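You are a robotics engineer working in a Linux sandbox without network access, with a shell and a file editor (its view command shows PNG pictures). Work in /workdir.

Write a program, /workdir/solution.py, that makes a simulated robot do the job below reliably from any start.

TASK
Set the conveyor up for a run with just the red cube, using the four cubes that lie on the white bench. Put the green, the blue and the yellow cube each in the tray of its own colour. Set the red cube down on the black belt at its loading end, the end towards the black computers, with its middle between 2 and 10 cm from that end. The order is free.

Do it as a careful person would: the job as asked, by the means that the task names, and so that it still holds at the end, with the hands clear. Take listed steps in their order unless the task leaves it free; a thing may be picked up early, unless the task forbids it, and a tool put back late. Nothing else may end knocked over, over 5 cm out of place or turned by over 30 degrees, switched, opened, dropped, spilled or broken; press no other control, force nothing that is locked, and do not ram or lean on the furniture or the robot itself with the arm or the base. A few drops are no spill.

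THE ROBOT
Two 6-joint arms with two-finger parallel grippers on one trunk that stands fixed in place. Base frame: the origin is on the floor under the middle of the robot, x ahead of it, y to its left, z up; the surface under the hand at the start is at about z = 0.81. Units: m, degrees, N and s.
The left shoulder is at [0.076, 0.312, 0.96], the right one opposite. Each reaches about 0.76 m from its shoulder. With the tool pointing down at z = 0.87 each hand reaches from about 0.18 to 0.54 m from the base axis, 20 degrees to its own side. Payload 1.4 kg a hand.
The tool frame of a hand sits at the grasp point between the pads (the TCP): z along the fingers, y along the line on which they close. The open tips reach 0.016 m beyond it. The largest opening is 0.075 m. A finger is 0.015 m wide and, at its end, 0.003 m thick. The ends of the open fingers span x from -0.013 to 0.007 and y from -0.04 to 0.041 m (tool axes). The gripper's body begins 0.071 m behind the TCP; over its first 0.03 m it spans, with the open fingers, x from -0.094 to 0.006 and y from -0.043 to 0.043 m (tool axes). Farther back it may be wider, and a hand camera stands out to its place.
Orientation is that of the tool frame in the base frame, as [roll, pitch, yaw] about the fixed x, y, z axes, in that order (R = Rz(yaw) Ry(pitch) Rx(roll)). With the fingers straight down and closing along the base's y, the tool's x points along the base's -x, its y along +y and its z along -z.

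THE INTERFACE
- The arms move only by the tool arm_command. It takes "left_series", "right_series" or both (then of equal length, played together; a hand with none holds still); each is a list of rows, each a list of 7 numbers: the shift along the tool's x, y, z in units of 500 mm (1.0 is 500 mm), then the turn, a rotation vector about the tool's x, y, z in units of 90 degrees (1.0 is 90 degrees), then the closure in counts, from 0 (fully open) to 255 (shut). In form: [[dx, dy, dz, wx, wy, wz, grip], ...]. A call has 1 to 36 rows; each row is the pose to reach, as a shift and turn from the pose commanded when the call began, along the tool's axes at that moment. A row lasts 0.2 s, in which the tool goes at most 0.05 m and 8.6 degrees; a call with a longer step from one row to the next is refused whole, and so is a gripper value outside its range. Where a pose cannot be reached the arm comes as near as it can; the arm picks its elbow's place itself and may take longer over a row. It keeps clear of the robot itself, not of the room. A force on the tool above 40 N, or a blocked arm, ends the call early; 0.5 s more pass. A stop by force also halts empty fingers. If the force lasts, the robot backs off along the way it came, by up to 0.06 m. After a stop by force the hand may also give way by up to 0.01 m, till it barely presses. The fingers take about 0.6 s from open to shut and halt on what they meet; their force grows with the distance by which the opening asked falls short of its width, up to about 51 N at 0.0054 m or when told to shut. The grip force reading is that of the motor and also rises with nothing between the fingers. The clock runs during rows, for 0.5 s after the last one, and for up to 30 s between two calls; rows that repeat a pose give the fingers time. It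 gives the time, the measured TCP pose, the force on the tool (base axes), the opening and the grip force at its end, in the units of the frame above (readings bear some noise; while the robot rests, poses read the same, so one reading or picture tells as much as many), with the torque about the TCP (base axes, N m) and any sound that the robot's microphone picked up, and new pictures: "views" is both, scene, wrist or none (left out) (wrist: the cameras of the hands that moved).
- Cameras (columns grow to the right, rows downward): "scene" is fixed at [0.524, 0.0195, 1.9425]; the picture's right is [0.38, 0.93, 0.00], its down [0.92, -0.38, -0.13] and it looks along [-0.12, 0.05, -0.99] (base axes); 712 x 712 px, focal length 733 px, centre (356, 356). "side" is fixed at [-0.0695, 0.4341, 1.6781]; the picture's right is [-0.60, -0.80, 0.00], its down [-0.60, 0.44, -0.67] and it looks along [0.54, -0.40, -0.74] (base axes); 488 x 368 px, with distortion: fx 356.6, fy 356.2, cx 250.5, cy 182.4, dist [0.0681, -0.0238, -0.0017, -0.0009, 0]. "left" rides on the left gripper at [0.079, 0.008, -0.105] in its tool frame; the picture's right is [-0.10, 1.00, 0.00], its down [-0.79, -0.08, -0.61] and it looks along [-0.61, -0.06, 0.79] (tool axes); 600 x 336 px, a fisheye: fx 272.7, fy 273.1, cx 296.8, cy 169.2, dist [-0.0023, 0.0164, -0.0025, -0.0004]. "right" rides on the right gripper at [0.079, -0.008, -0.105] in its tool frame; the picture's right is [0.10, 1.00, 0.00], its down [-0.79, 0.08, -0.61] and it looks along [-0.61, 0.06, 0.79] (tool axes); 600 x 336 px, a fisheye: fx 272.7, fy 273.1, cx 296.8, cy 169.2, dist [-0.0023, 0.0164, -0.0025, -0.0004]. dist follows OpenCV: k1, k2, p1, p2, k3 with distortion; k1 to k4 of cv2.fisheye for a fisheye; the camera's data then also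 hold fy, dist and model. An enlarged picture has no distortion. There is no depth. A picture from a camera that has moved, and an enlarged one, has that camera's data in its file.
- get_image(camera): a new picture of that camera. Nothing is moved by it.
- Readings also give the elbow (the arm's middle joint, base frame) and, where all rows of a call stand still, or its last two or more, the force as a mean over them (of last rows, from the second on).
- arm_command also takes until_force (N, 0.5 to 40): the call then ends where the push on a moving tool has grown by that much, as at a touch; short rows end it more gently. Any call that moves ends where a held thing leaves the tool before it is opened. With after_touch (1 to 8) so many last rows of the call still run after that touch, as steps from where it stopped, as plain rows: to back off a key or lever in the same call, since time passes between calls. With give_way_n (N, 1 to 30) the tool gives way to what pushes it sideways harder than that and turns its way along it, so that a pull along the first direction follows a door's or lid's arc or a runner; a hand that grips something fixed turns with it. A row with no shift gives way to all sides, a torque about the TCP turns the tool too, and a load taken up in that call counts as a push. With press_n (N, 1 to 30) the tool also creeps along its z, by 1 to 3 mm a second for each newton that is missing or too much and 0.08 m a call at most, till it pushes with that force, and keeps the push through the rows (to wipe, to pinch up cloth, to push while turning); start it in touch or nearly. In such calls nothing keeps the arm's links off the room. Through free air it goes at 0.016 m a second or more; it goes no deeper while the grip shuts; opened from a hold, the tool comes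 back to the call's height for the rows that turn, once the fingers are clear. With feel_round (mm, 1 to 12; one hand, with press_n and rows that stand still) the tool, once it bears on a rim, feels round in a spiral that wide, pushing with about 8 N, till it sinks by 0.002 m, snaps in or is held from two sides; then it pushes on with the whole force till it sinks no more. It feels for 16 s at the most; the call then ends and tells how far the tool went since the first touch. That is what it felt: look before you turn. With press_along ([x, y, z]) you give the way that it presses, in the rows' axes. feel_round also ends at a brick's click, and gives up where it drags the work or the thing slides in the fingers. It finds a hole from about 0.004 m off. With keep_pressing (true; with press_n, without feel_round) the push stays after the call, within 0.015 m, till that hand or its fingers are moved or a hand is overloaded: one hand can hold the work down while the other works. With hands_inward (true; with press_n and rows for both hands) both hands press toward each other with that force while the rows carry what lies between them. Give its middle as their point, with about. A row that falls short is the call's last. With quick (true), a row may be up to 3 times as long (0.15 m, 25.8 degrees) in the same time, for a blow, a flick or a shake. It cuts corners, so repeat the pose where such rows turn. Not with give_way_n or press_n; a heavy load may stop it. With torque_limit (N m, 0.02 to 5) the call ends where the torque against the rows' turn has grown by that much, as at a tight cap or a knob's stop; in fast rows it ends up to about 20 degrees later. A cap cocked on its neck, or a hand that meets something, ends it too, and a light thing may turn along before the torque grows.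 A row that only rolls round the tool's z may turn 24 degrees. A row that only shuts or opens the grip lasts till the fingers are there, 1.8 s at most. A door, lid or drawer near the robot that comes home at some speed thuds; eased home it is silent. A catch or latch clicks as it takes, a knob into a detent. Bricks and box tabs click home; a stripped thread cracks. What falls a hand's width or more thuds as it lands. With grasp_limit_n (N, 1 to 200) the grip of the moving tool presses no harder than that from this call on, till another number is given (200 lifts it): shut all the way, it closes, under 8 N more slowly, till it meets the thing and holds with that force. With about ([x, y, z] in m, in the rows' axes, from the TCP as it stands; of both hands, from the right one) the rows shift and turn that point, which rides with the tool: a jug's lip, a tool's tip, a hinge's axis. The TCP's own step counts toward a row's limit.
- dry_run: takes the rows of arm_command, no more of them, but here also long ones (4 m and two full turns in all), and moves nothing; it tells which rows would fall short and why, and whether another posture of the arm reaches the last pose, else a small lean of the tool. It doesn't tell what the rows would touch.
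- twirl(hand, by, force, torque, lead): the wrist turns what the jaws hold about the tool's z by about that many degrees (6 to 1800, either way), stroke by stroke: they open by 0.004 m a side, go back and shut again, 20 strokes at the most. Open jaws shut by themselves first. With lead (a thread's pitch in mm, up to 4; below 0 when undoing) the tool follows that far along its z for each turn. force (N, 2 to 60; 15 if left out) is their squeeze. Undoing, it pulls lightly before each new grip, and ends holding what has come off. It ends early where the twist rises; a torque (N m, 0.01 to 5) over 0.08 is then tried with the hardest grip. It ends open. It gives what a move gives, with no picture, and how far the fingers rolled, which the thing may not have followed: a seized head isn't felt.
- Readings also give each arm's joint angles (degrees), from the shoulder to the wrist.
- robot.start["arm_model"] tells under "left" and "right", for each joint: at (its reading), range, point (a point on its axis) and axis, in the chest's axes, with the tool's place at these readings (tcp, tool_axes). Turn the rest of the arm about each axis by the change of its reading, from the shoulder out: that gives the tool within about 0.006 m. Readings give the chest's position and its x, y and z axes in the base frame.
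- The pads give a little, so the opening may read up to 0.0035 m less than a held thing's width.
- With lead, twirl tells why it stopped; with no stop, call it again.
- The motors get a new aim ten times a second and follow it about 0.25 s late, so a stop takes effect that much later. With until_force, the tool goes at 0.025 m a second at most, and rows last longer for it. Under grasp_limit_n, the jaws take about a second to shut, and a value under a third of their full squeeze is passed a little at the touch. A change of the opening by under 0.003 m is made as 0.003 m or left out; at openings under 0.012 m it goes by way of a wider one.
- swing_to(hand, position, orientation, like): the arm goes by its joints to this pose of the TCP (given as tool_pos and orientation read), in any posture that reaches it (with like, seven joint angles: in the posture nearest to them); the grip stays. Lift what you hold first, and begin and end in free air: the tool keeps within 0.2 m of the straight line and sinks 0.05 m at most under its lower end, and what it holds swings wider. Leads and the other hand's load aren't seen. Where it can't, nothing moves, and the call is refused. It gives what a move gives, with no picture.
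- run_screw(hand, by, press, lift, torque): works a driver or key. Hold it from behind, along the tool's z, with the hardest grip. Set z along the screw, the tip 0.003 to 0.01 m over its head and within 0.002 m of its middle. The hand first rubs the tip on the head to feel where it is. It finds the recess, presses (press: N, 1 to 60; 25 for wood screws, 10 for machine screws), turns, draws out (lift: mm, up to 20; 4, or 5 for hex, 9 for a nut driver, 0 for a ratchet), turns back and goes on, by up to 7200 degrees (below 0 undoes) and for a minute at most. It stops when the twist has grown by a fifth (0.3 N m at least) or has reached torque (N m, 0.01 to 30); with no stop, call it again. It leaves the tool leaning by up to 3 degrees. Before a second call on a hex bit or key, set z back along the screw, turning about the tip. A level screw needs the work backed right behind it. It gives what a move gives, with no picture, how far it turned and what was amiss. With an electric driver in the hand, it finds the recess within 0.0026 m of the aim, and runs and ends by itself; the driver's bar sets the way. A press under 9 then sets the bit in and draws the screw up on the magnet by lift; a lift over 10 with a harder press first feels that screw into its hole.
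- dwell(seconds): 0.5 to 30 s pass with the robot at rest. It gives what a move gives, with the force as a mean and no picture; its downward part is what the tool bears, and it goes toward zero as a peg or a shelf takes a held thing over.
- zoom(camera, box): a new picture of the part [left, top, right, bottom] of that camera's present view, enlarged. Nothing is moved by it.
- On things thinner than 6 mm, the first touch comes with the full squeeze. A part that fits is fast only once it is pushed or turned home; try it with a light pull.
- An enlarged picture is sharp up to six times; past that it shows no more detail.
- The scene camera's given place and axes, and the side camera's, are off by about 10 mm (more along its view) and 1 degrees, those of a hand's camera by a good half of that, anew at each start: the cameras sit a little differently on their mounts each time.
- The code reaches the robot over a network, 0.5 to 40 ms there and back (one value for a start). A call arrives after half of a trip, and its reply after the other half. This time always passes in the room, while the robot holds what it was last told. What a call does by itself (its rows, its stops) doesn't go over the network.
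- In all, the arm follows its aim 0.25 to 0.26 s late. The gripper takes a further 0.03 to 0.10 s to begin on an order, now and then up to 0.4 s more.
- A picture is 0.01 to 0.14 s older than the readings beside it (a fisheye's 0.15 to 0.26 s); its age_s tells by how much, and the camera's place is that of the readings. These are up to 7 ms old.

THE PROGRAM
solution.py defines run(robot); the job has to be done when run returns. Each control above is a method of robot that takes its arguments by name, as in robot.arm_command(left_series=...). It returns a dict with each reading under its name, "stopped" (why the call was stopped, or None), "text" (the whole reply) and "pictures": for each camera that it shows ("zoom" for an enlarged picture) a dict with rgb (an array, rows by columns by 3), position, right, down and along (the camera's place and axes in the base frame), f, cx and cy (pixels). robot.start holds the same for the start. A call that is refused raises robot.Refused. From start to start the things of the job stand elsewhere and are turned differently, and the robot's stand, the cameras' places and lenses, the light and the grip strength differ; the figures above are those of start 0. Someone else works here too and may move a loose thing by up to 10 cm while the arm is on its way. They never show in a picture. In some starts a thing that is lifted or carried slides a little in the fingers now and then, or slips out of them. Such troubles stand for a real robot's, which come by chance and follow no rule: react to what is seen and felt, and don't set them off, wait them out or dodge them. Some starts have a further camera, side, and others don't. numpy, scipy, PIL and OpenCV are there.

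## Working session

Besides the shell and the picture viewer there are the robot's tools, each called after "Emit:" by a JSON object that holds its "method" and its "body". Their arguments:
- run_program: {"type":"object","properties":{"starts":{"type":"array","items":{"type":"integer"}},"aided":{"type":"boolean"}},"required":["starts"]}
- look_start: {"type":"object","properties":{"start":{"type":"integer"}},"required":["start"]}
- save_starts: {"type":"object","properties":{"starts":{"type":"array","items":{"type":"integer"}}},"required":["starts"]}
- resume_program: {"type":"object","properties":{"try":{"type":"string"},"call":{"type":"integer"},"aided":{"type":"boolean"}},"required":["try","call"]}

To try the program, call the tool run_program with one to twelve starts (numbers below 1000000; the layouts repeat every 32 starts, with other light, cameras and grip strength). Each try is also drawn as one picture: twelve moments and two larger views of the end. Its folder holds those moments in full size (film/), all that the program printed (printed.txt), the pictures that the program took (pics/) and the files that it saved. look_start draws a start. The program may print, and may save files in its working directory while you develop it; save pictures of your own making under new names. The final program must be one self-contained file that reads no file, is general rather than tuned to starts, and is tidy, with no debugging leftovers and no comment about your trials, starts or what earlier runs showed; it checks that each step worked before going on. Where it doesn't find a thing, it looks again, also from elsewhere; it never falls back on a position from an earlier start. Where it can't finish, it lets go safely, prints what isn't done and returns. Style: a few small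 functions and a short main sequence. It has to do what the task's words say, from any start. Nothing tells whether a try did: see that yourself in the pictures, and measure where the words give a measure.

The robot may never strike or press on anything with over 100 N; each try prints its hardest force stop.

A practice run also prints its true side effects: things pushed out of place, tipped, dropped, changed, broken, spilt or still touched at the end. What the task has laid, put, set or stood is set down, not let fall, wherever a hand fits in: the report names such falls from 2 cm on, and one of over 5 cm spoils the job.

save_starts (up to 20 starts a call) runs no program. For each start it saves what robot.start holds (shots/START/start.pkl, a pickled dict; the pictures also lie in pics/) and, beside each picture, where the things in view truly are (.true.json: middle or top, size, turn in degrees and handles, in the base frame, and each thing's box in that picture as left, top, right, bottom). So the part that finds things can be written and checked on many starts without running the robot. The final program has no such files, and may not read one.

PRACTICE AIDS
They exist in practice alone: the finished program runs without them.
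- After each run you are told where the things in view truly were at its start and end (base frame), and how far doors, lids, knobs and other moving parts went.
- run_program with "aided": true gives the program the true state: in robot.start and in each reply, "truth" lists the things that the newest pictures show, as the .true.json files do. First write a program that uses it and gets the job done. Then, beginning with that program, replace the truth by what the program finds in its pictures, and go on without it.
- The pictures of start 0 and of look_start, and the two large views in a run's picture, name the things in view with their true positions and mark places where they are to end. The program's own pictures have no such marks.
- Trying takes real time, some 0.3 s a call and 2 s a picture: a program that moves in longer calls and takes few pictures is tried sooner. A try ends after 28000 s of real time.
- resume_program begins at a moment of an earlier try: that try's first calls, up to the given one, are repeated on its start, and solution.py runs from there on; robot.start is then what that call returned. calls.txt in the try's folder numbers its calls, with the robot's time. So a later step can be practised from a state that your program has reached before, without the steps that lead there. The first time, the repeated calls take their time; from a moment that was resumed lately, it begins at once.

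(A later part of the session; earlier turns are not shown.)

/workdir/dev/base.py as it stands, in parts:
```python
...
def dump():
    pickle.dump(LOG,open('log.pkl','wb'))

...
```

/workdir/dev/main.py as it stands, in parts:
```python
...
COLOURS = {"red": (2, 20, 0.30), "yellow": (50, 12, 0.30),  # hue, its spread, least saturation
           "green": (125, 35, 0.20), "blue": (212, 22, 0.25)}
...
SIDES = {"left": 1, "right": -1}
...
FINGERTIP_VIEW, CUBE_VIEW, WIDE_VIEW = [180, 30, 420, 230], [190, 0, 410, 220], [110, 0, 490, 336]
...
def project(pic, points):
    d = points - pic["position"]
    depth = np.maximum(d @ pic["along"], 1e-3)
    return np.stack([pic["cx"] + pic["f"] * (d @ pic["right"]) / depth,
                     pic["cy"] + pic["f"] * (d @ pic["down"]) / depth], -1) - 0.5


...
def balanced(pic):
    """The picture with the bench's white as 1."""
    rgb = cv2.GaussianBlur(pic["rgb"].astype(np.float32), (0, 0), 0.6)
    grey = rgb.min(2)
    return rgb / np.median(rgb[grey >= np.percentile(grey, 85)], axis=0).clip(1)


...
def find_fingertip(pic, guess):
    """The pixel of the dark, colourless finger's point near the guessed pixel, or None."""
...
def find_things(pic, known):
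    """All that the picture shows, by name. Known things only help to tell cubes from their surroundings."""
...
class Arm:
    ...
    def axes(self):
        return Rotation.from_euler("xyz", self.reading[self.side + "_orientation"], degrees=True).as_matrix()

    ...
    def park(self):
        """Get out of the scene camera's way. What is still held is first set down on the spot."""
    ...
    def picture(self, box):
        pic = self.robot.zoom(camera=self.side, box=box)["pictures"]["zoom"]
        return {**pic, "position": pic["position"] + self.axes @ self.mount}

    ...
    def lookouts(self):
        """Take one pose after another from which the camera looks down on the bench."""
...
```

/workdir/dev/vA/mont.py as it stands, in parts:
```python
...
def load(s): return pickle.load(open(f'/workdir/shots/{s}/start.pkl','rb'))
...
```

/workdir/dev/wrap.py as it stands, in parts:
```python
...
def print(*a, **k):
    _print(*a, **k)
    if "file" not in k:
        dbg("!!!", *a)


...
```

Emit:
{"method": "run_program", "body": {"starts": [5120,7201,9282,13123,15204,17285,19366,21447,23528,25609,27690,29771]}}

```text
start 5120: the program ran to its end; ended at 249 s after 117 calls; force stops 0; side effects: none; picture: runs/040_start5120/film.png
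truly, at the start (base frame, m): yellow cube middle [0.518, 0.279, 0.912], turned 148.0 degrees; yellow tray middle [0.401, 0.216, 0.916], turned 18.0 degrees; blue cube middle [0.522, 0.2, 0.912], turned 108.0 degrees; blue tray middle [0.436, 0.078, 0.916], turned -95.0 degrees; green cube middle [0.492, -0.006, 0.912], turned -69.0 degrees; green tray middle [0.541, -0.105, 0.916], turned 6.0 degrees; red cube middle [0.437, -0.027, 0.912], turned -152.0 degrees; belt loading end top [0.704, 0.003, 0.955], turned -92.0 degrees; stabiliser button middle [0.739, -0.353, 0.879], slid to -0.0 (shut 0.0, open 0.002); corner jig middle [0.764, -0.155, 0.901], turned -90.0 degrees; near computer button middle [0.708, -0.492, 1.048], slid to -0.0 (shut 0.0, open 0.002)
truly, at the end (base frame, m): yellow cube middle [0.435, 0.255, 0.915], turned 105.0 degrees; yellow tray middle [0.437, 0.259, 0.916], turned 18.0 degrees; blue cube middle [0.429, 0.077, 0.915], turned 174.0 degrees; blue tray middle [0.436, 0.078, 0.916], turned -95.0 degrees; green cube middle [0.538, -0.108, 0.915], turned -172.0 degrees; green tray middle [0.544, -0.104, 0.916], turned 6.0 degrees; red cube middle [0.689, -0.01, 0.967], turned 153.0 degrees; belt loading end top [0.704, 0.003, 0.955], turned -91.0 degrees
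truly, parts that move: stabiliser button slides from 0 (shut) to 2 (open) mm: -0 at the start, -0 to -0 on the way, -0 at the end; near computer button slides from 0 (shut) to 2 (open) mm: -0 at the start, -0 to -0 on the way, -0 at the end
the bench has changed

start 7201: the program ran to its end; ended at 237 s after 115 calls; force stops 0; side effects: none; picture: runs/040_start7201/film.png
truly, at the start (base frame, m): yellow cube middle [0.599, 0.052, 0.912], turned -18.0 degrees; yellow tray middle [0.513, 0.207, 0.916], turned -107.0 degrees; blue cube middle [0.58, -0.026, 0.912], turned 16.0 degrees; blue tray middle [0.476, 0.006, 0.916], turned 109.0 degrees; green cube middle [0.599, -0.095, 0.912], turned 156.0 degrees; green tray middle [0.474, -0.279, 0.916], turned -84.0 degrees; red cube middle [0.531, -0.155, 0.912], turned -166.0 degrees; belt loading end top [0.754, -0.097, 0.955], turned -92.0 degrees
truly, at the end (base frame, m): yellow cube middle [0.509, 0.209, 0.915], turned -18.0 degrees; yellow tray middle [0.514, 0.207, 0.916], turned -107.0 degrees; blue cube middle [0.475, 0.006, 0.915], turned 20.0 degrees; blue tray middle [0.476, 0.006, 0.916], turned 109.0 degrees; green cube middle [0.476, -0.28, 0.915], turned 93.0 degrees; green tray middle [0.481, -0.279, 0.916], turned -85.0 degrees; red cube middle [0.745, -0.107, 0.967], turned -163.0 degrees; belt loading end top [0.754, -0.097, 0.955], turned -91.0 degrees
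truly, parts that move: stabiliser button slides from 0 (shut) to 2 (open) mm: -0 at the start, -0 to -0 on the way, -0 at the end; pump button slides from 0 (shut) to 2 (open) mm: -0 at the start, -0 to -0 on the way, -0 at the end; near computer button slides from 0 (shut) to 2 (open) mm: -0 at the start, -0 to -0 on the way, -0 at the end

start 9282: the program ran to its end; ended at 234 s after 117 calls; force stops 0; side effects: none; picture: runs/040_start9282/film.png
truly, at the start (base frame, m): yellow cube middle [0.567, 0.135, 0.912], turned -177.0 degrees; yellow tray middle [0.551, 0.336, 0.916], turned 5.0 degrees; blue cube middle [0.571, 0.091, 0.912], turned 27.0 degrees; blue tray middle [0.443, 0.119, 0.916], turned 159.0 degrees; green cube middle [0.587, -0.045, 0.912], turned -147.0 degrees; green tray middle [0.491, -0.221, 0.916], turned -64.0 degrees; red cube middle [0.531, -0.066, 0.912], turned -95.0 degrees; belt loading end top [0.754, -0.047, 0.955], turned -92.0 degrees
truly, at the end (base frame, m): yellow cube middle [0.55, 0.338, 0.915], turned -172.0 degrees; yellow tray middle [0.552, 0.336, 0.916], turned 5.0 degrees; blue cube middle [0.447, 0.12, 0.915], turned 72.0 degrees; blue tray middle [0.447, 0.117, 0.916], turned 159.0 degrees; green cube middle [0.492, -0.221, 0.915], turned -156.0 degrees; green tray middle [0.493, -0.221, 0.916], turned -64.0 degrees; red cube middle [0.736, -0.055, 0.967], turned -76.0 degrees; belt loading end top [0.754, -0.047, 0.955], turned -91.0 degrees
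truly, parts that move: stabiliser button slides from 0 (shut) to 2 (open) mm: -0 at the start, -0 to -0 on the way, -0 at the end; near computer button slides from 0 (shut) to 2 (open) mm: -0 at the start, -0 to -0 on the way, -0 at the end

start 13123: the program ran to its end; ended at 239 s after 118 calls; force stops 0; side effects: none; picture: runs/040_start13123/film.png
truly, at the start (base frame, m): yellow cube middle [0.595, 0.253, 0.912], turned 106.0 degrees; yellow tray middle [0.493, 0.253, 0.916], turned 23.0 degrees; blue cube middle [0.593, 0.047, 0.912], turned 58.0 degrees; blue tray middle [0.45, 0.078, 0.916], turned 9.0 degrees; green cube middle [0.597, -0.019, 0.912], turned -157.0 degrees; green tray middle [0.592, -0.162, 0.916], turned -74.0 degrees; red cube middle [0.515, -0.05, 0.912], turned -14.0 degrees; belt loading end top [0.754, 0.003, 0.955], turned -92.0 degrees; stabiliser button middle [0.789, -0.353, 0.879], slid to -0.0 (shut 0.0, open 0.002); corner jig middle [0.814, -0.155, 0.901], turned -90.0 degrees; near computer button middle [0.758, -0.492, 1.048], slid to -0.0 (shut 0.0, open 0.002)
truly, at the end (base frame, m): yellow cube middle [0.496, 0.251, 0.915], turned 111.0 degrees; yellow tray middle [0.493, 0.253, 0.916], turned 23.0 degrees; blue cube middle [0.451, 0.073, 0.915], turned 96.0 degrees; blue tray middle [0.45, 0.078, 0.916], turned 9.0 degrees; green cube middle [0.595, -0.166, 0.915], turned -168.0 degrees; green tray middle [0.594, -0.162, 0.916], turned -74.0 degrees; red cube middle [0.728, -0.023, 0.967], turned 20.0 degrees; belt loading end top [0.754, 0.003, 0.955], turned -91.0 degrees
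truly, parts that move: stabiliser button slides from 0 (shut) to 2 (open) mm: -0 at the start, -0 to -0 on the way, -0 at the end; near computer button slides from 0 (shut) to 2 (open) mm: -0 at the start, -0 to -0 on the way, -0 at the end

start 15204: the program ran to its end; ended at 343 s after 173 calls; force stops 0; side effects: none; picture: runs/040_start15204/film.png
truly, at the start (base frame, m): yellow cube middle [0.566, 0.272, 0.912], turned -140.0 degrees; yellow tray middle [0.41, 0.29, 0.916], turned -94.0 degrees; blue cube middle [0.548, 0.184, 0.912], turned -45.0 degrees; blue tray middle [0.448, 0.054, 0.916], turned -80.0 degrees; green cube middle [0.562, -0.017, 0.912], turned 22.0 degrees; green tray middle [0.597, -0.153, 0.916], turned -96.0 degrees; red cube middle [0.506, -0.049, 0.912], turned 151.0 degrees; belt loading end top [0.754, 0.003, 0.955], turned -92.0 degrees; stabiliser button middle [0.789, -0.353, 0.879], slid to -0.0 (shut 0.0, open 0.002); corner jig middle [0.814, -0.155, 0.901], turned -90.0 degrees; near computer button middle [0.758, -0.492, 1.048], slid to -0.0 (shut 0.0, open 0.002)
truly, at the end (base frame, m): yellow cube middle [0.413, 0.293, 0.915], turned -92.0 degrees; yellow tray middle [0.413, 0.29, 0.916], turned -94.0 degrees; blue cube middle [0.458, 0.146, 0.915], turned -81.0 degrees; blue tray middle [0.465, 0.147, 0.916], turned -79.0 degrees; green cube middle [0.593, -0.151, 0.915], turned -2.0 degrees; green tray middle [0.597, -0.153, 0.916], turned -96.0 degrees; red cube middle [0.735, -0.017, 0.967], turned 155.0 degrees; belt loading end top [0.754, 0.003, 0.955], turned -91.0 degrees
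truly, parts that move: stabiliser button slides from 0 (shut) to 2 (open) mm: -0 at the start, -0 to -0 on the way, -0 at the end; near computer button slides from 0 (shut) to 2 (open) mm: -0 at the start, -0 to -0 on the way, -0 at the end
the bench has changed

start 17285: the program ran to its end; ended at 255 s after 122 calls; force stops 0; side effects: none; picture: runs/040_start17285/film.png
truly, at the start (base frame, m): yellow cube middle [0.555, 0.03, 0.912], turned -88.0 degrees; yellow tray middle [0.466, 0.223, 0.916], turned -24.0 degrees; blue cube middle [0.575, -0.04, 0.912], turned 126.0 degrees; blue tray middle [0.452, 0.014, 0.916], turned 162.0 degrees; green cube middle [0.56, -0.09, 0.912], turned -90.0 degrees; green tray middle [0.481, -0.228, 0.916], turned -25.0 degrees; red cube middle [0.511, -0.122, 0.912], turned -71.0 degrees; belt loading end top [0.754, -0.097, 0.955], turned -92.0 degrees
truly, at the end (base frame, m): yellow cube middle [0.478, 0.158, 0.915], turned -114.0 degrees; yellow tray middle [0.479, 0.157, 0.916], turned -24.0 degrees; blue cube middle [0.449, 0.01, 0.915], turned 158.0 degrees; blue tray middle [0.453, 0.015, 0.916], turned 162.0 degrees; green cube middle [0.481, -0.23, 0.915], turned -116.0 degrees; green tray middle [0.483, -0.228, 0.916], turned -25.0 degrees; red cube middle [0.743, -0.109, 0.967], turned -74.0 degrees; belt loading end top [0.754, -0.097, 0.955], turned -91.0 degrees
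truly, parts that move: stabiliser button slides from 0 (shut) to 2 (open) mm: -0 at the start, -0 to -0 on the way, -0 at the end
the bench has changed

start 19366: the program ran to its end; ended at 251 s after 121 calls; force stops 0; side effects: none; picture: runs/040_start19366/film.png
truly, at the start (base frame, m): yellow cube middle [0.595, 0.198, 0.912], turned 132.0 degrees; yellow tray middle [0.497, 0.331, 0.916], turned 73.0 degrees; blue cube middle [0.598, 0.119, 0.912], turned -154.0 degrees; blue tray middle [0.455, 0.175, 0.916], turned -144.0 degrees; green cube middle [0.59, 0.072, 0.912], turned 77.0 degrees; green tray middle [0.431, -0.094, 0.916], turned 57.0 degrees; red cube middle [0.526, 0.037, 0.912], turned 142.0 degrees; belt loading end top [0.754, 0.053, 0.955], turned -92.0 degrees; stabiliser button middle [0.789, -0.303, 0.879], slid to -0.0 (shut 0.0, open 0.002); near computer button middle [0.758, -0.442, 1.048], slid to -0.0 (shut 0.0, open 0.002); corner jig middle [0.814, -0.105, 0.901], turned -90.0 degrees
truly, at the end (base frame, m): yellow cube middle [0.497, 0.331, 0.915], turned 167.0 degrees; yellow tray middle [0.498, 0.331, 0.916], turned 73.0 degrees; blue cube middle [0.46, 0.174, 0.915], turned -145.0 degrees; blue tray middle [0.459, 0.173, 0.916], turned -144.0 degrees; green cube middle [0.425, -0.093, 0.915], turned 63.0 degrees; green tray middle [0.433, -0.097, 0.916], turned 57.0 degrees; red cube middle [0.734, 0.034, 0.967], turned 161.0 degrees; belt loading end top [0.754, 0.053, 0.955], turned -91.0 degrees
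truly, parts that move: stabiliser button slides from 0 (shut) to 2 (open) mm: -0 at the start, -0 to -0 on the way, -0 at the end; near computer button slides from 0 (shut) to 2 (open) mm: -0 at the start, -0 to -0 on the way, -0 at the end

start 21447: the program ran to its end; ended at 234 s after 114 calls; force stops 0; side effects: none; picture: runs/040_start21447/film.png
truly, at the start (base frame, m): yellow cube middle [0.572, 0.256, 0.912], turned -136.0 degrees; yellow tray middle [0.454, 0.33, 0.916], turned 20.0 degrees; blue cube middle [0.581, 0.071, 0.912], turned 150.0 degrees; blue tray middle [0.489, 0.123, 0.916], turned 160.0 degrees; green cube middle [0.569, -0.001, 0.912], turned -10.0 degrees; green tray middle [0.476, -0.178, 0.916], turned -9.0 degrees; red cube middle [0.502, -0.02, 0.912], turned -73.0 degrees; belt loading end top [0.754, 0.003, 0.955], turned -92.0 degrees; stabiliser button middle [0.789, -0.353, 0.879], slid to -0.0 (shut 0.0, open 0.002); corner jig middle [0.814, -0.155, 0.901], turned -90.0 degrees; near computer button middle [0.758, -0.492, 1.048], slid to -0.0 (shut 0.0, open 0.002)
truly, at the end (base frame, m): yellow cube middle [0.451, 0.33, 0.915], turned -71.0 degrees; yellow tray middle [0.454, 0.33, 0.916], turned 20.0 degrees; blue cube middle [0.489, 0.123, 0.915], turned 160.0 degrees; blue tray middle [0.49, 0.122, 0.916], turned 160.0 degrees; green cube middle [0.481, -0.177, 0.915], turned -11.0 degrees; green tray middle [0.476, -0.178, 0.916], turned -9.0 degrees; red cube middle [0.732, -0.012, 0.967], turned -67.0 degrees; belt loading end top [0.754, 0.003, 0.955], turned -91.0 degrees
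truly, parts that move: stabiliser button slides from 0 (shut) to 2 (open) mm: -0 at the start, -0 to -0 on the way, -0 at the end; near computer button slides from 0 (shut) to 2 (open) mm: -0 at the start, -0 to -0 on the way, -0 at the end

start 23528: the program ran to its end; ended at 237 s after 116 calls; force stops 0; side effects: none; picture: runs/040_start23528/film.png
truly, at the start (base frame, m): yellow cube middle [0.575, 0.304, 0.912], turned 18.0 degrees; yellow tray middle [0.495, 0.312, 0.916], turned 95.0 degrees; blue cube middle [0.582, 0.195, 0.912], turned -108.0 degrees; blue tray middle [0.42, 0.103, 0.916], turned 47.0 degrees; green cube middle [0.582, 0.005, 0.912], turned -147.0 degrees; green tray middle [0.443, -0.163, 0.916], turned -78.0 degrees; red cube middle [0.538, -0.055, 0.912], turned 5.0 degrees; belt loading end top [0.754, 0.003, 0.955], turned -92.0 degrees; stabiliser button middle [0.789, -0.353, 0.879], slid to -0.0 (shut 0.0, open 0.002); corner jig middle [0.814, -0.155, 0.901], turned -90.0 degrees; near computer button middle [0.758, -0.492, 1.048], slid to -0.0 (shut 0.0, open 0.002)
truly, at the end (base frame, m): yellow cube middle [0.491, 0.312, 0.915], turned 5.0 degrees; yellow tray middle [0.495, 0.312, 0.916], turned 95.0 degrees; blue cube middle [0.418, 0.105, 0.915], turned -129.0 degrees; blue tray middle [0.42, 0.103, 0.916], turned 47.0 degrees; green cube middle [0.45, -0.161, 0.915], turned -167.0 degrees; green tray middle [0.45, -0.16, 0.916], turned -78.0 degrees; red cube middle [0.731, -0.008, 0.967], turned 23.0 degrees; belt loading end top [0.754, 0.003, 0.955], turned -91.0 degrees
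truly, parts that move: stabiliser button slides from 0 (shut) to 2 (open) mm: -0 at the start, -0 to -0 on the way, -0 at the end; near computer button slides from 0 (shut) to 2 (open) mm: -0 at the start, -0 to -0 on the way, -0 at the end

start 25609: the program ran to its end; ended at 223 s after 111 calls; force stops 0; side effects: none; picture: runs/040_start25609/film.png
truly, at the start (base frame, m): yellow cube middle [0.513, 0.214, 0.912], turned 23.0 degrees; yellow tray middle [0.417, 0.322, 0.916], turned 140.0 degrees; blue cube middle [0.521, 0.096, 0.912], turned 72.0 degrees; blue tray middle [0.376, 0.174, 0.916], turned 112.0 degrees; green cube middle [0.532, -0.056, 0.912], turned 26.0 degrees; green tray middle [0.411, -0.203, 0.916], turned -180.0 degrees; red cube middle [0.483, -0.092, 0.912], turned -44.0 degrees; belt loading end top [0.704, -0.047, 0.955], turned -92.0 degrees; stabiliser button middle [0.739, -0.403, 0.879], slid to -0.0 (shut 0.0, open 0.002); near computer button middle [0.708, -0.542, 1.048], slid to -0.0 (shut 0.0, open 0.002); corner jig middle [0.764, -0.205, 0.901], turned -90.0 degrees
truly, at the end (base frame, m): yellow cube middle [0.416, 0.321, 0.915], turned 50.0 degrees; yellow tray middle [0.417, 0.322, 0.916], turned 140.0 degrees; blue cube middle [0.379, 0.172, 0.915], turned 109.0 degrees; blue tray middle [0.376, 0.174, 0.916], turned 112.0 degrees; green cube middle [0.41, -0.204, 0.915], turned -4.0 degrees; green tray middle [0.411, -0.203, 0.916], turned -180.0 degrees; red cube middle [0.68, -0.063, 0.967], turned 18.0 degrees; belt loading end top [0.704, -0.047, 0.955], turned -91.0 degrees
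truly, parts that move: stabiliser button slides from 0 (shut) to 2 (open) mm: -0 at the start, -0 to -0 on the way, -0 at the end; near computer button slides from 0 (shut) to 2 (open) mm: -0 at the start, -0 to -0 on the way, -0 at the end

start 27690: the program ran to its end; ended at 243 s after 117 calls; force stops 0; side effects: none; picture: runs/040_start27690/film.png
truly, at the start (base frame, m): yellow cube middle [0.59, 0.157, 0.912], turned -99.0 degrees; yellow tray middle [0.476, 0.402, 0.916], turned 173.0 degrees; blue cube middle [0.586, 0.053, 0.912], turned 58.0 degrees; blue tray middle [0.485, 0.118, 0.916], turned -96.0 degrees; green cube middle [0.597, -0.024, 0.912], turned 179.0 degrees; green tray middle [0.463, -0.125, 0.916], turned -95.0 degrees; red cube middle [0.562, -0.086, 0.912], turned 24.0 degrees; belt loading end top [0.754, 0.003, 0.955], turned -92.0 degrees; stabiliser button middle [0.789, -0.353, 0.879], slid to -0.0 (shut 0.0, open 0.002); corner jig middle [0.814, -0.155, 0.901], turned -90.0 degrees; near computer button middle [0.758, -0.492, 1.048], slid to -0.0 (shut 0.0, open 0.002)
truly, at the end (base frame, m): yellow cube middle [0.478, 0.404, 0.915], turned -94.0 degrees; yellow tray middle [0.476, 0.402, 0.916], turned 173.0 degrees; blue cube middle [0.486, 0.118, 0.915], turned 85.0 degrees; blue tray middle [0.486, 0.118, 0.916], turned -96.0 degrees; green cube middle [0.467, -0.122, 0.915], turned 174.0 degrees; green tray middle [0.463, -0.125, 0.916], turned -95.0 degrees; red cube middle [0.74, -0.008, 0.967], turned 23.0 degrees; belt loading end top [0.754, 0.003, 0.955], turned -91.0 degrees
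truly, parts that move: stabiliser button slides from 0 (shut) to 2 (open) mm: -0 at the start, -0 to -0 on the way, -0 at the end; near computer button slides from 0 (shut) to 2 (open) mm: -0 at the start, -0 to -0 on the way, -0 at the end; pump button slides from 0 (shut) to 2 (open) mm: -0 at the start, -0 to -0 on the way, -0 at the end

start 29771: the program ran to its end; ended at 241 s after 118 calls; force stops 0; side effects: none; picture: runs/040_start29771/film.png
truly, at the start (base frame, m): yellow cube middle [0.576, 0.125, 0.912], turned -96.0 degrees; yellow tray middle [0.483, 0.289, 0.916], turned 17.0 degrees; blue cube middle [0.568, -0.035, 0.912], turned 26.0 degrees; blue tray middle [0.423, 0.055, 0.916], turned 58.0 degrees; green cube middle [0.555, -0.111, 0.912], turned -142.0 degrees; green tray middle [0.612, -0.262, 0.916], turned -101.0 degrees; red cube middle [0.482, -0.149, 0.912], turned -162.0 degrees; belt loading end top [0.754, -0.097, 0.955], turned -92.0 degrees
truly, at the end (base frame, m): yellow cube middle [0.485, 0.289, 0.915], turned -78.0 degrees; yellow tray middle [0.483, 0.289, 0.916], turned 17.0 degrees; blue cube middle [0.423, 0.049, 0.915], turned 64.0 degrees; blue tray middle [0.423, 0.055, 0.916], turned 58.0 degrees; green cube middle [0.607, -0.264, 0.915], turned 164.0 degrees; green tray middle [0.612, -0.262, 0.916], turned -101.0 degrees; red cube middle [0.749, -0.113, 0.967], turned -164.0 degrees; belt loading end top [0.754, -0.097, 0.955], turned -91.0 degrees
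truly, parts that move: near computer button slides from 0 (shut) to 2 (open) mm: -0 at the start, -0 to -0 on the way, -0 at the end; stabiliser button slides from 0 (shut) to 2 (open) mm: -0 at the start, -0 to -0 on the way, -0 at the end; near mouse wheel turns from 0 (shut) to 360 (open) degrees: -0 at the start, -0 to -0 on the way, -0 at the end
```

```bash
cd /workdir/dev; ls ../runs/040_start15204/film; cat > ends.py <<'EOF'
import sys,glob
from PIL import Image,ImageDraw
ds=sorted(glob.glob(f'/workdir/runs/{sys.argv[1]}_start*'))
o=Image.new('RGB',(4*440,3*440))
for i,d in enumerate(ds):
    f=sorted(glob.glob(d+'/pics/*_scene.png'))[-1]
    m=Image.open(f).convert('RGB');s=m.size[0]/712
    m=m.resize((440,440),Image.LANCZOS);ImageDraw.Draw(m).text((5,5),d.split('start')[-1],fill=(255,255,0))
    o.paste(m,(440*(i%4),440*(i//4)))
o.save('v.png')
EOF
python ends.py 040
```

```text
00_0s.png
01_22s.png
02_49s.png
03_68s.png
04_90s.png
05_112s.png
06_137s.png
07_169s.png
08_206s.png
09_252s.png
10_312s.png
11_343s.png
```

View /workdir/dev/v.png

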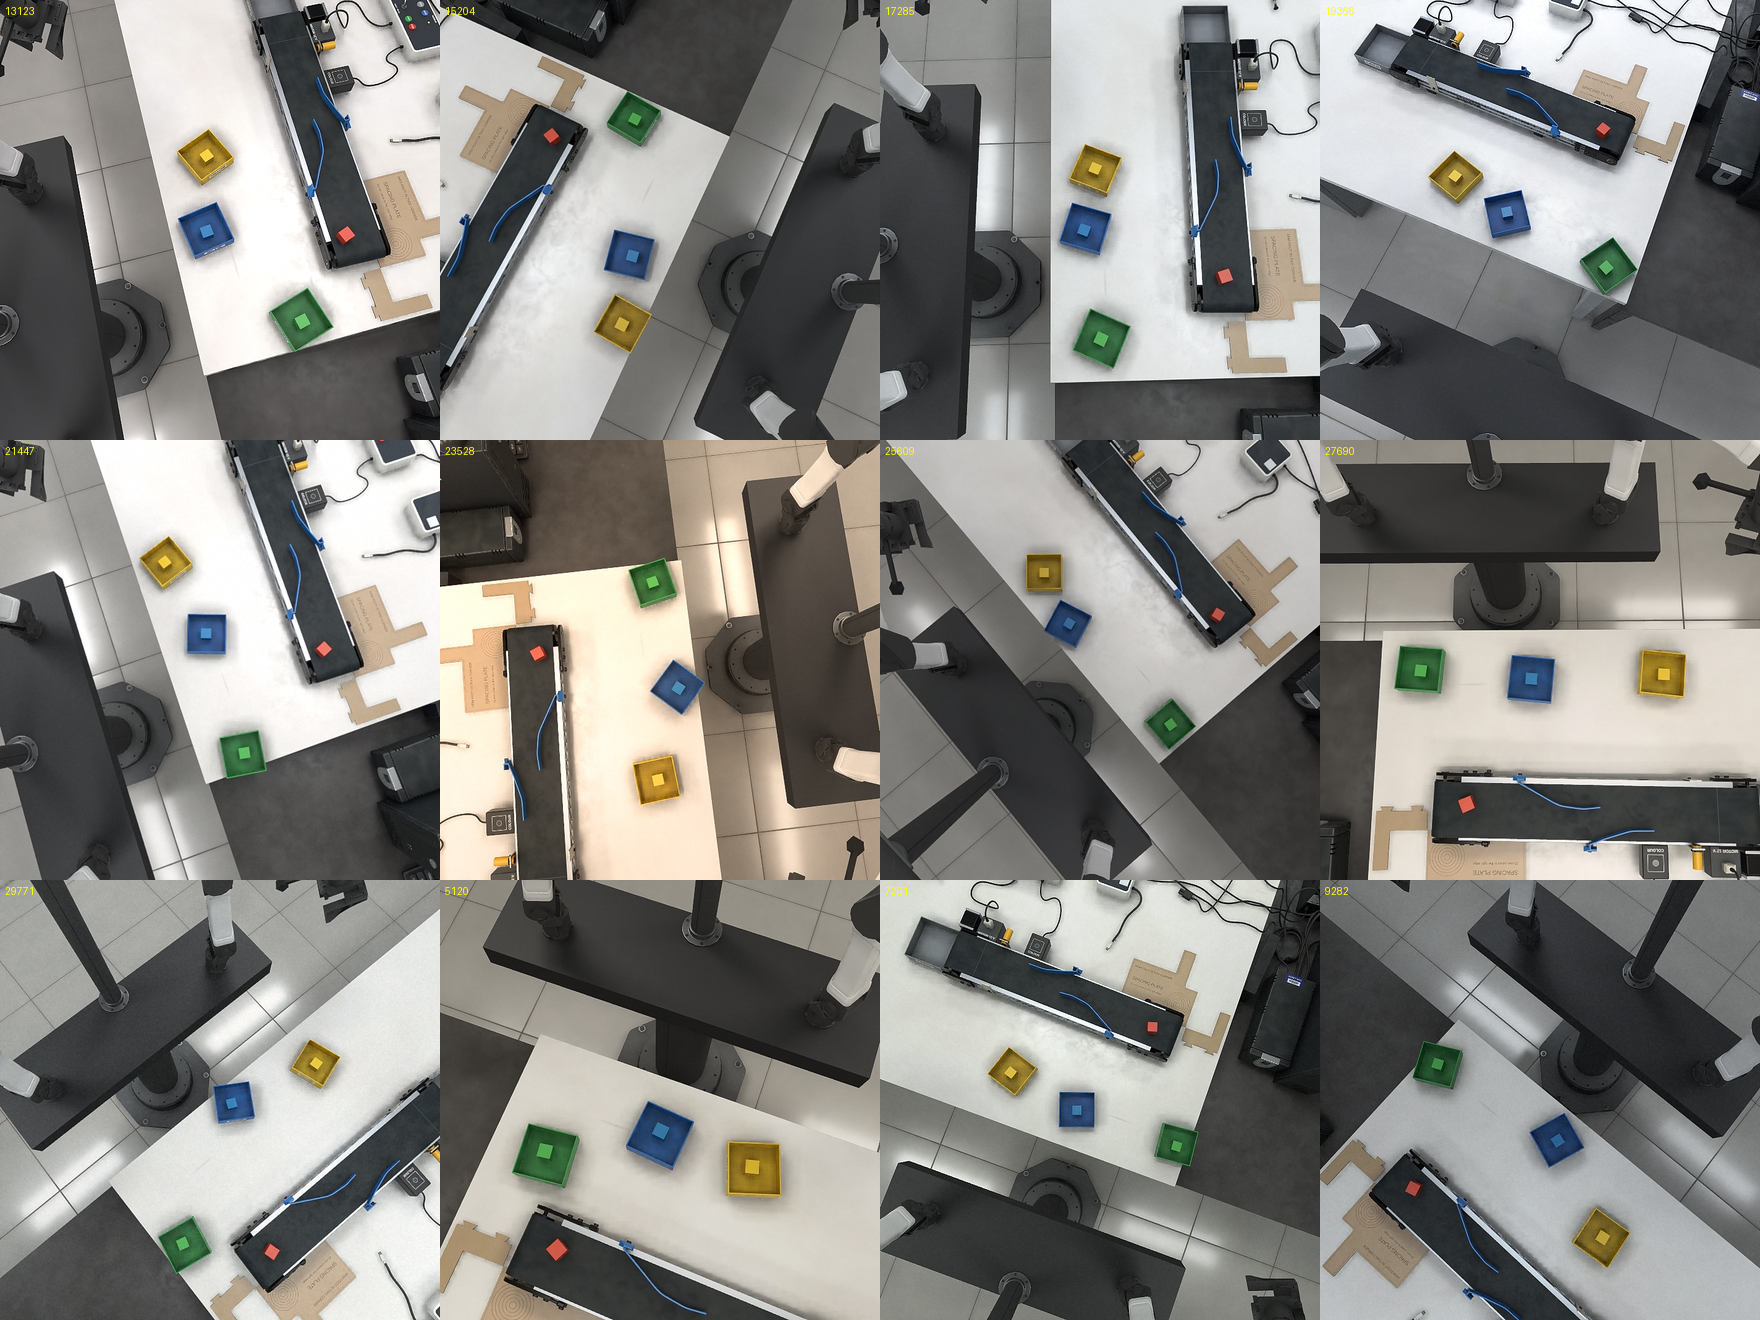

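View /workdir/runs/040_start15204/film.png

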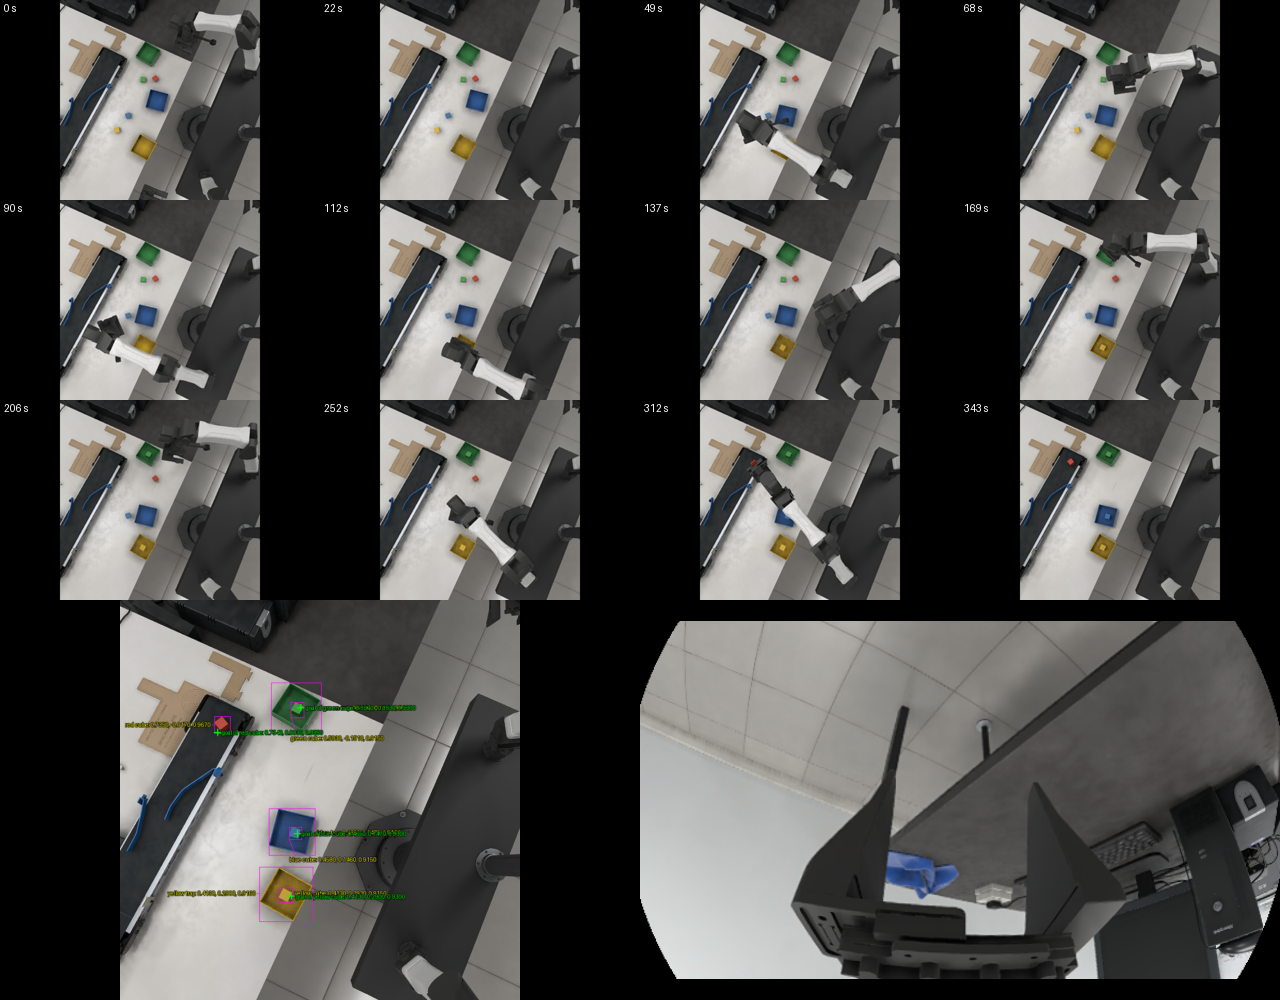

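```bash
cd /workdir/dev; cat > t11.py <<'EOF'
from main import *
from PIL import Image
import json,glob,sys
np.set_printoptions(precision=3,suppress=True)
def pic(f):
    d={k:np.array(v) if isinstance(v,list) else v for k,v in json.load(open(f[:-4]+'.json')).items()}
    d['rgb']=np.array(Image.open(f).convert('RGB'));return d
if __name__=='__main__':
  for f in sorted(glob.glob(f'/workdir/runs/{sys.argv[1]}/pics/*_scene.png')):
    w=find_things(pic(f),{})
    print(f[-13:],'missing',[n for n in ['belt']+[c+' cube' for c in COLOURS]+[c+' tray' for c in ('green','blue','yellow')] if n not in w],{n:round(float(b.support),2) for n,b in w.items() if b.support<0.95})
EOF
python t11.py 040_start15204
```

```text
000_scene.png missing [] {'belt': 0.41}
005_scene.png missing [] {'belt': 0.4}
028_scene.png missing ['yellow cube', 'yellow tray'] {'belt': 0.4}
032_scene.png missing [] {'belt': 0.4}
049_scene.png missing ['yellow cube'] {'belt': 0.4}
061_scene.png missing ['yellow cube', 'yellow tray'] {'belt': 0.4}
076_scene.png missing [] {'belt': 0.4}
093_scene.png missing ['red cube', 'green cube', 'green tray'] {'belt': 0.4}
105_scene.png missing ['green cube', 'green tray'] {'belt': 0.41}
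121_scene.png missing [] {'belt': 0.4, 'green tray': 0.94}
136_scene.png missing ['blue cube', 'blue tray'] {'belt': 0.41, 'green tray': 0.94, 'yellow tray': 0.71}
147_scene.png missing ['blue cube', 'blue tray'] {'belt': 0.4, 'green tray': 0.94}
161_scene.png missing [] {'belt': 0.4, 'green tray': 0.94}
175_scene.png missing ['red cube'] {'belt': 0.4, 'green tray': 0.95}
188_scene.png missing ['red cube', 'blue cube', 'blue tray'] {'belt': 0.32, 'green tray': 0.94}
203_scene.png missing [] {'belt': 0.4, 'green tray': 0.94}
```

```bash
cd /workdir/dev; ls ../runs/040_start15204/pics | grep png | tr '\n' ' ' | cut -c1-900; python - <<'EOF'
from PIL import Image
import json,glob
d='/workdir/runs/040_start15204/pics/'
fs=[f for f in sorted(glob.glob(d+'*_zoom.png')) if int(f.split('/')[-1][:3])<28]
o=Image.new('RGB',(5*360,2*300))
for i,f in enumerate(fs[:10]):
    o.paste(Image.open(f).convert('RGB').resize((360,300)),(360*(i%5),300*(i//5)));print(f[-12:],json.load(open(f[:-4]+'.json'))['position'])
o.save('v.png')
EOF
```

```text
000_left.png 000_right.png 000_scene.png 000_side.png 005_scene.png 008_zoom.png 009_zoom.png 013_zoom.png 016_zoom.png 018_zoom.png 021_zoom.png 023_zoom.png 028_scene.png 032_scene.png 035_zoom.png 037_zoom.png 039_zoom.png 042_zoom.png 044_zoom.png 049_scene.png 050_zoom.png 052_zoom.png 061_scene.png 062_zoom.png 064_zoom.png 076_scene.png 078_zoom.png 081_zoom.png 083_zoom.png 085_zoom.png 088_zoom.png 093_scene.png 094_zoom.png 096_zoom.png 105_scene.png 106_zoom.png 109_zoom.png 121_scene.png 123_zoom.png 125_zoom.png 128_zoom.png 130_zoom.png 132_zoom.png 136_scene.png 137_zoom.png 139_zoom.png 147_scene.png 148_zoom.png 150_zoom.png 161_scene.png 163_zoom.png 165_zoom.png 167_zoom.png 169_zoom.png 172_zoom.png 175_scene.png 176_zoom.png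 178_zoom.png 188_scene.png 203_scene.png 
008_zoom.png [0.3427, 0.217, 1.0887]
009_zoom.png [0.3427, 0.217, 1.0887]
013_zoom.png [0.3216, -0.1629, 1.0922]
016_zoom.png [0.2997, -0.08, 1.0902]
018_zoom.png [0.3479, -0.2209, 1.0868]
021_zoom.png [0.3542, -0.0997, 1.0907]
023_zoom.png [0.2245, -0.0519, 1.0847]
```

View /workdir/dev/v.png

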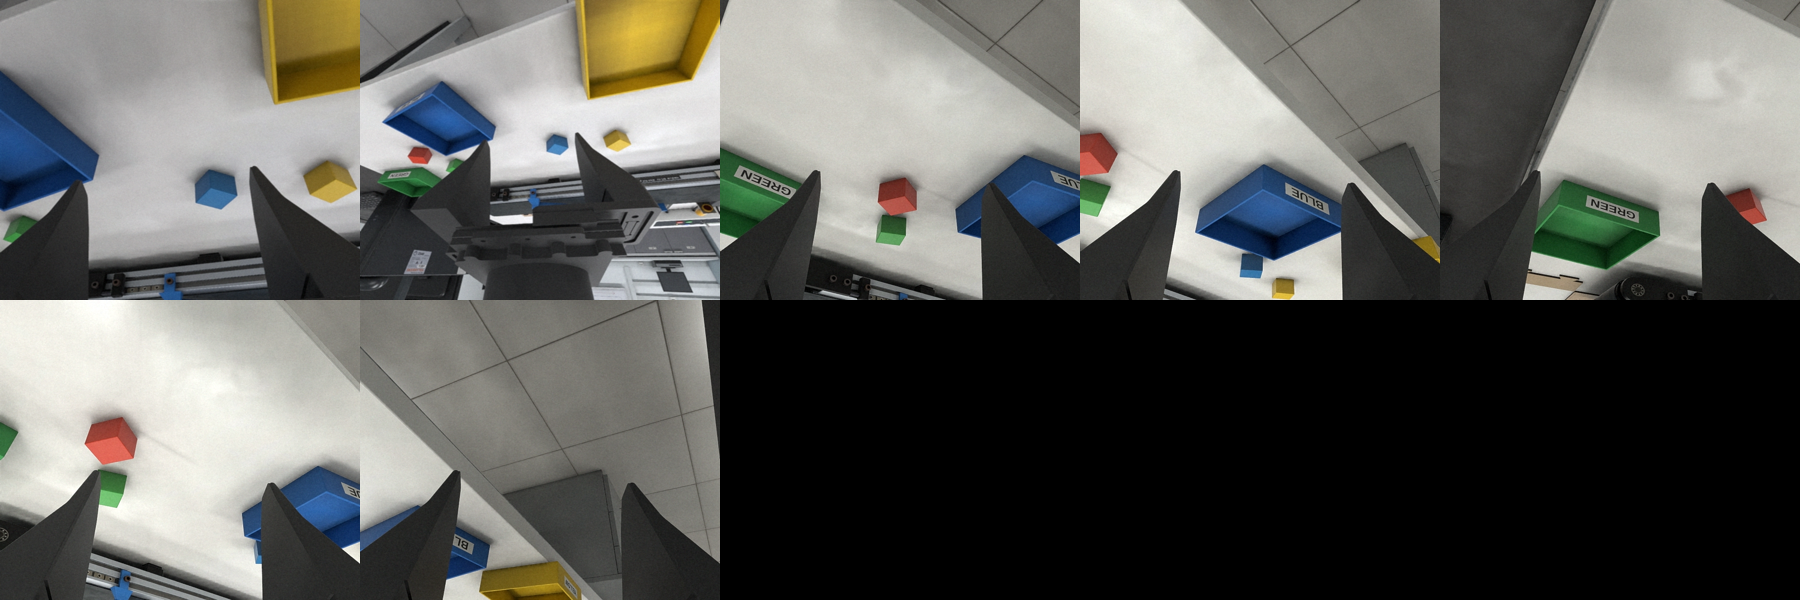

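```bash
cd /workdir/dev; cat t_tips.py | head -30; cat > tipdump.py <<'EOF'


def run(robot):
    import pickle
    out = []
    for side in SIDES:
        arm = Arm(robot, side)
        arm.park()
    for side in ("right",):
        arm = Arm(robot, side)
        arm.reading = robot.dwell(seconds=0.5)
        for _ in arm.lookouts():
            out.append((side, {k: v for k, v in arm.reading.items() if k != "pictures"}, arm.picture(FINGERTIP_VIEW)))
        arm.park()
    pickle.dump(out, open("tips.pkl", "wb"))
EOF
cat main.py tipdump.py > ../solution.py
```

```text
from vis import *
from mont import *
from view import sheet
np.set_printoptions(precision=1,suppress=True,linewidth=200)
def undist(p,f=600,n=500):
    K=np.array([[p['f'],0,p['cx']-.5],[0,p['fy'],p['cy']-.5],[0,0,1]]);N=np.array([[f,0,n/2-.5],[0,f,n/2-.5],[0,0,1]])
    m=cv2.fisheye.initUndistortRectifyMap(K,p['dist'],np.eye(3),N,(n,n),cv2.CV_32F)
    return dict(p,rgb=cv2.remap(p['rgb'],*m,cv2.INTER_CUBIC),f=f,cx=n/2,cy=n/2)
ims=[];A=[]
for s in range(40):
    d=load(s);side='left';pic=undist(d['pictures'][side])
    R=Rotation.from_euler('xyz',d[side+'_orientation'],degrees=True).as_matrix();p=np.array(d[side+'_tool_pos']);w=d[side+'_width']
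    tips=np.array([[0.0055,k*(w/2+0.0012),0.015] for k in(-1,1)])@R.T+p
    px=project(pic,tips);g=cv2.GaussianBlur(pic['rgb'].astype(np.float32).mean(2),(0,0),1);found=[]
    for u in px:
        l,t=int(u[0]-50),int(u[1]-50);win=g[t:t+120,l:l+100]
        th=(np.percentile(win,8)+np.median(win[:30]))/2
        n,lab,st,_=cv2.connectedComponentsWithStats(cv2.morphologyEx((win<th).astype(np.uint8),cv2.MORPH_OPEN,np.ones((3,3))))
        k=1+st[1:,4].argmax();ys,xs=np.nonzero(lab==k);top=ys<=ys.min()+1
        found.append([l+xs[top].mean(),t+ys.min()-.5])
    found=np.array(found);mm=np.linalg.norm(tips.mean(0)-pic['position'])*1000/600
    A.append([*((found-px).mean(0)*mm),np.linalg.norm(found[1]-found[0])/np.linalg.norm(px[1]-px[0])*100-100,np.degrees(np.arctan2(*(found[1]-found[0])[::-1])-np.arctan2(*(px[1]-px[0])[::-1]))])
A=np.array(A);print(A.T);print(np.median(A,0),1.48*np.median(abs(A-np.median(A,0)),0))
```

Emit:
{"method": "resume_program", "body": {"try": "040_start15204", "call": 3}}

```text
start 15204: the program ran to its end; ended at 35 s after 14 calls; force stops 0; side effects: none; picture: runs/041_start15204/film.png
truly, at the start (base frame, m): yellow cube middle [0.566, 0.272, 0.912], turned -140.0 degrees; yellow tray middle [0.41, 0.29, 0.916], turned -94.0 degrees; blue cube middle [0.548, 0.184, 0.912], turned -45.0 degrees; blue tray middle [0.448, 0.054, 0.916], turned -80.0 degrees; green cube middle [0.562, -0.017, 0.912], turned 22.0 degrees; green tray middle [0.597, -0.153, 0.916], turned -96.0 degrees; red cube middle [0.506, -0.049, 0.912], turned 151.0 degrees; belt loading end top [0.754, 0.003, 0.955], turned -92.0 degrees; stabiliser button middle [0.789, -0.353, 0.879], slid to -0.0 (shut 0.0, open 0.002); corner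 jig middle [0.814, -0.155, 0.901], turned -90.0 degrees; near computer button middle [0.758, -0.492, 1.048], slid to -0.0 (shut 0.0, open 0.002)
truly, at the end (base frame, m): yellow cube middle [0.566, 0.272, 0.912], turned -140.0 degrees; yellow tray middle [0.41, 0.29, 0.916], turned -94.0 degrees; blue cube middle [0.548, 0.184, 0.912], turned -45.0 degrees; blue tray middle [0.448, 0.054, 0.916], turned -80.0 degrees; green cube middle [0.562, -0.017, 0.912], turned 22.0 degrees; green tray middle [0.597, -0.153, 0.916], turned -96.0 degrees; red cube middle [0.506, -0.049, 0.912], turned 151.0 degrees; belt loading end top [0.754, 0.003, 0.955], turned -92.0 degrees
truly, parts that move: stabiliser button slides from 0 (shut) to 2 (open) mm: -0 at the start, -0 to -0 on the way, -0 at the end; near computer button slides from 0 (shut) to 2 (open) mm: -0 at the start, -0 to -0 on the way, -0 at the end
```

```bash
cd /workdir/dev; cp main.py ../solution.py; cat > t12.py <<'EOF'
from main import *
import pickle,sys
np.set_printoptions(precision=1,suppress=True)
class R: pass
def detail(arm,pic):
    half = arm.width / 2 + 0.0012
    tips = arm.tcp + np.array([[0.0065, -half, 0.0145], [0.0065, half, 0.0145]]) @ arm.axes.T
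    g=project(pic,tips)
    pixels = [find_fingertip(pic, guess) for guess in g]
    if any(p is None for p in pixels): return f'none {pixels} guess {g.ravel()}'
    rays = [pic["along"] + ((u + 0.5 - pic["cx"]) * pic["right"] + (v + 0.5 - pic["cy"]) * pic["down"]) / pic["f"] for u, v in pixels]
    across = [np.eye(3) - np.outer(r, r) / (r @ r) for r in rays]
    error = np.linalg.solve(sum(across), sum(a @ (t - pic["position"]) for a, t in zip(across, tips)))
    miss = np.linalg.norm(across[0] @ (tips[0] - pic["position"] - error))
    return f'px {np.ravel(pixels)} guess {g.ravel()} error {arm.axes.T@error*1000} miss {miss*1000:.2f}'
def mk(side,rd):
    r=R();r.start=rd;return Arm(r,side)
if __name__=='__main__':
  for side,rd,pic in pickle.load(open('../runs/041_start15204/tips.pkl','rb')):
    print(detail(mk(side,rd),pic))
  import glob
  M=[]
  for f in sorted(glob.glob('../runs/0*/log.pkl')):
    try:L=pickle.load(open(f,'rb'))
    except Exception as e:continue
    last={};seen=set()
    for n,name,where,kw,r in L:
        if name=='zoom' and list(kw['box'])==FINGERTIP_VIEW and kw['camera'] in last and kw['camera'] not in seen:
            s=detail(mk(kw['camera'],last[kw['camera']]),r['pictures']['zoom'])
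            if 'miss' in s:
                M.append((float(s.split()[-1]),f.split('/')[2],kw['camera']));seen.add(kw['camera'])
        elif 'left_tool_pos' in r:
            last={'left':r,'right':r}
  print(len(M),sorted(M)[::-1][:14],np.percentile([m[0] for m in M],[50,68,95]))
EOF
python t12.py
```

```text
px [ 59.2 324.5 499.7 318.5] guess [133.3 323.  455.4 349.7] error [-21.    4.9  30.3] miss 3.72
none [array([204.4, 289.5]), None] guess [132.1 324.6 453.7 351.2]
none [None, array([452.2, 364.5])] guess [134.  323.  455.8 350.1]
px [159.7 338.5 452.2 365.5] guess [131.8 323.8 453.6 350.6] error [ 9.7 -4.5 -9.2] miss 0.39
none [array([132.4, 339.5]), None] guess [131.9 324.1 453.  350.6]Traceback (most recent call last):
  File "/workdir/dev/t12.py", line 27, in <module>
    for n,name,where,kw,r in L:
        ^^^^^^^^^^^^^^^^^
ValueError: not enough values to unpack (expected 5, got 2)
```

```bash
cd /workdir/dev; cat > t13.py <<'EOF'
from t12 import *
from PIL import Image
rows=[[],[]]
for side,rd,pic in pickle.load(open('../runs/041_start15204/tips.pkl','rb')):
    rgb=balanced(pic);dark=(rgb.max(2) < 0.58) & (np.ptp(rgb, axis=2) < 0.05 + 0.15 * rgb.max(2))
    print(pic['rgb'].shape,pic['f'],pic['rgb'].dtype)
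    rows[0].append(cv2.resize(pic['rgb'],(360,300)));rows[1].append(cv2.resize(np.uint8(np.dstack([dark]*3))*255,(360,300)))
Image.fromarray(np.vstack([np.hstack(r) for r in rows])).save('v.png')
EOF
python t13.py
```

```text
(600, 600, 3) 577.3 uint8
(600, 600, 3) 577.3 uint8
(600, 600, 3) 577.3 uint8
(600, 600, 3) 577.3 uint8
(600, 600, 3) 577.3 uint8
```

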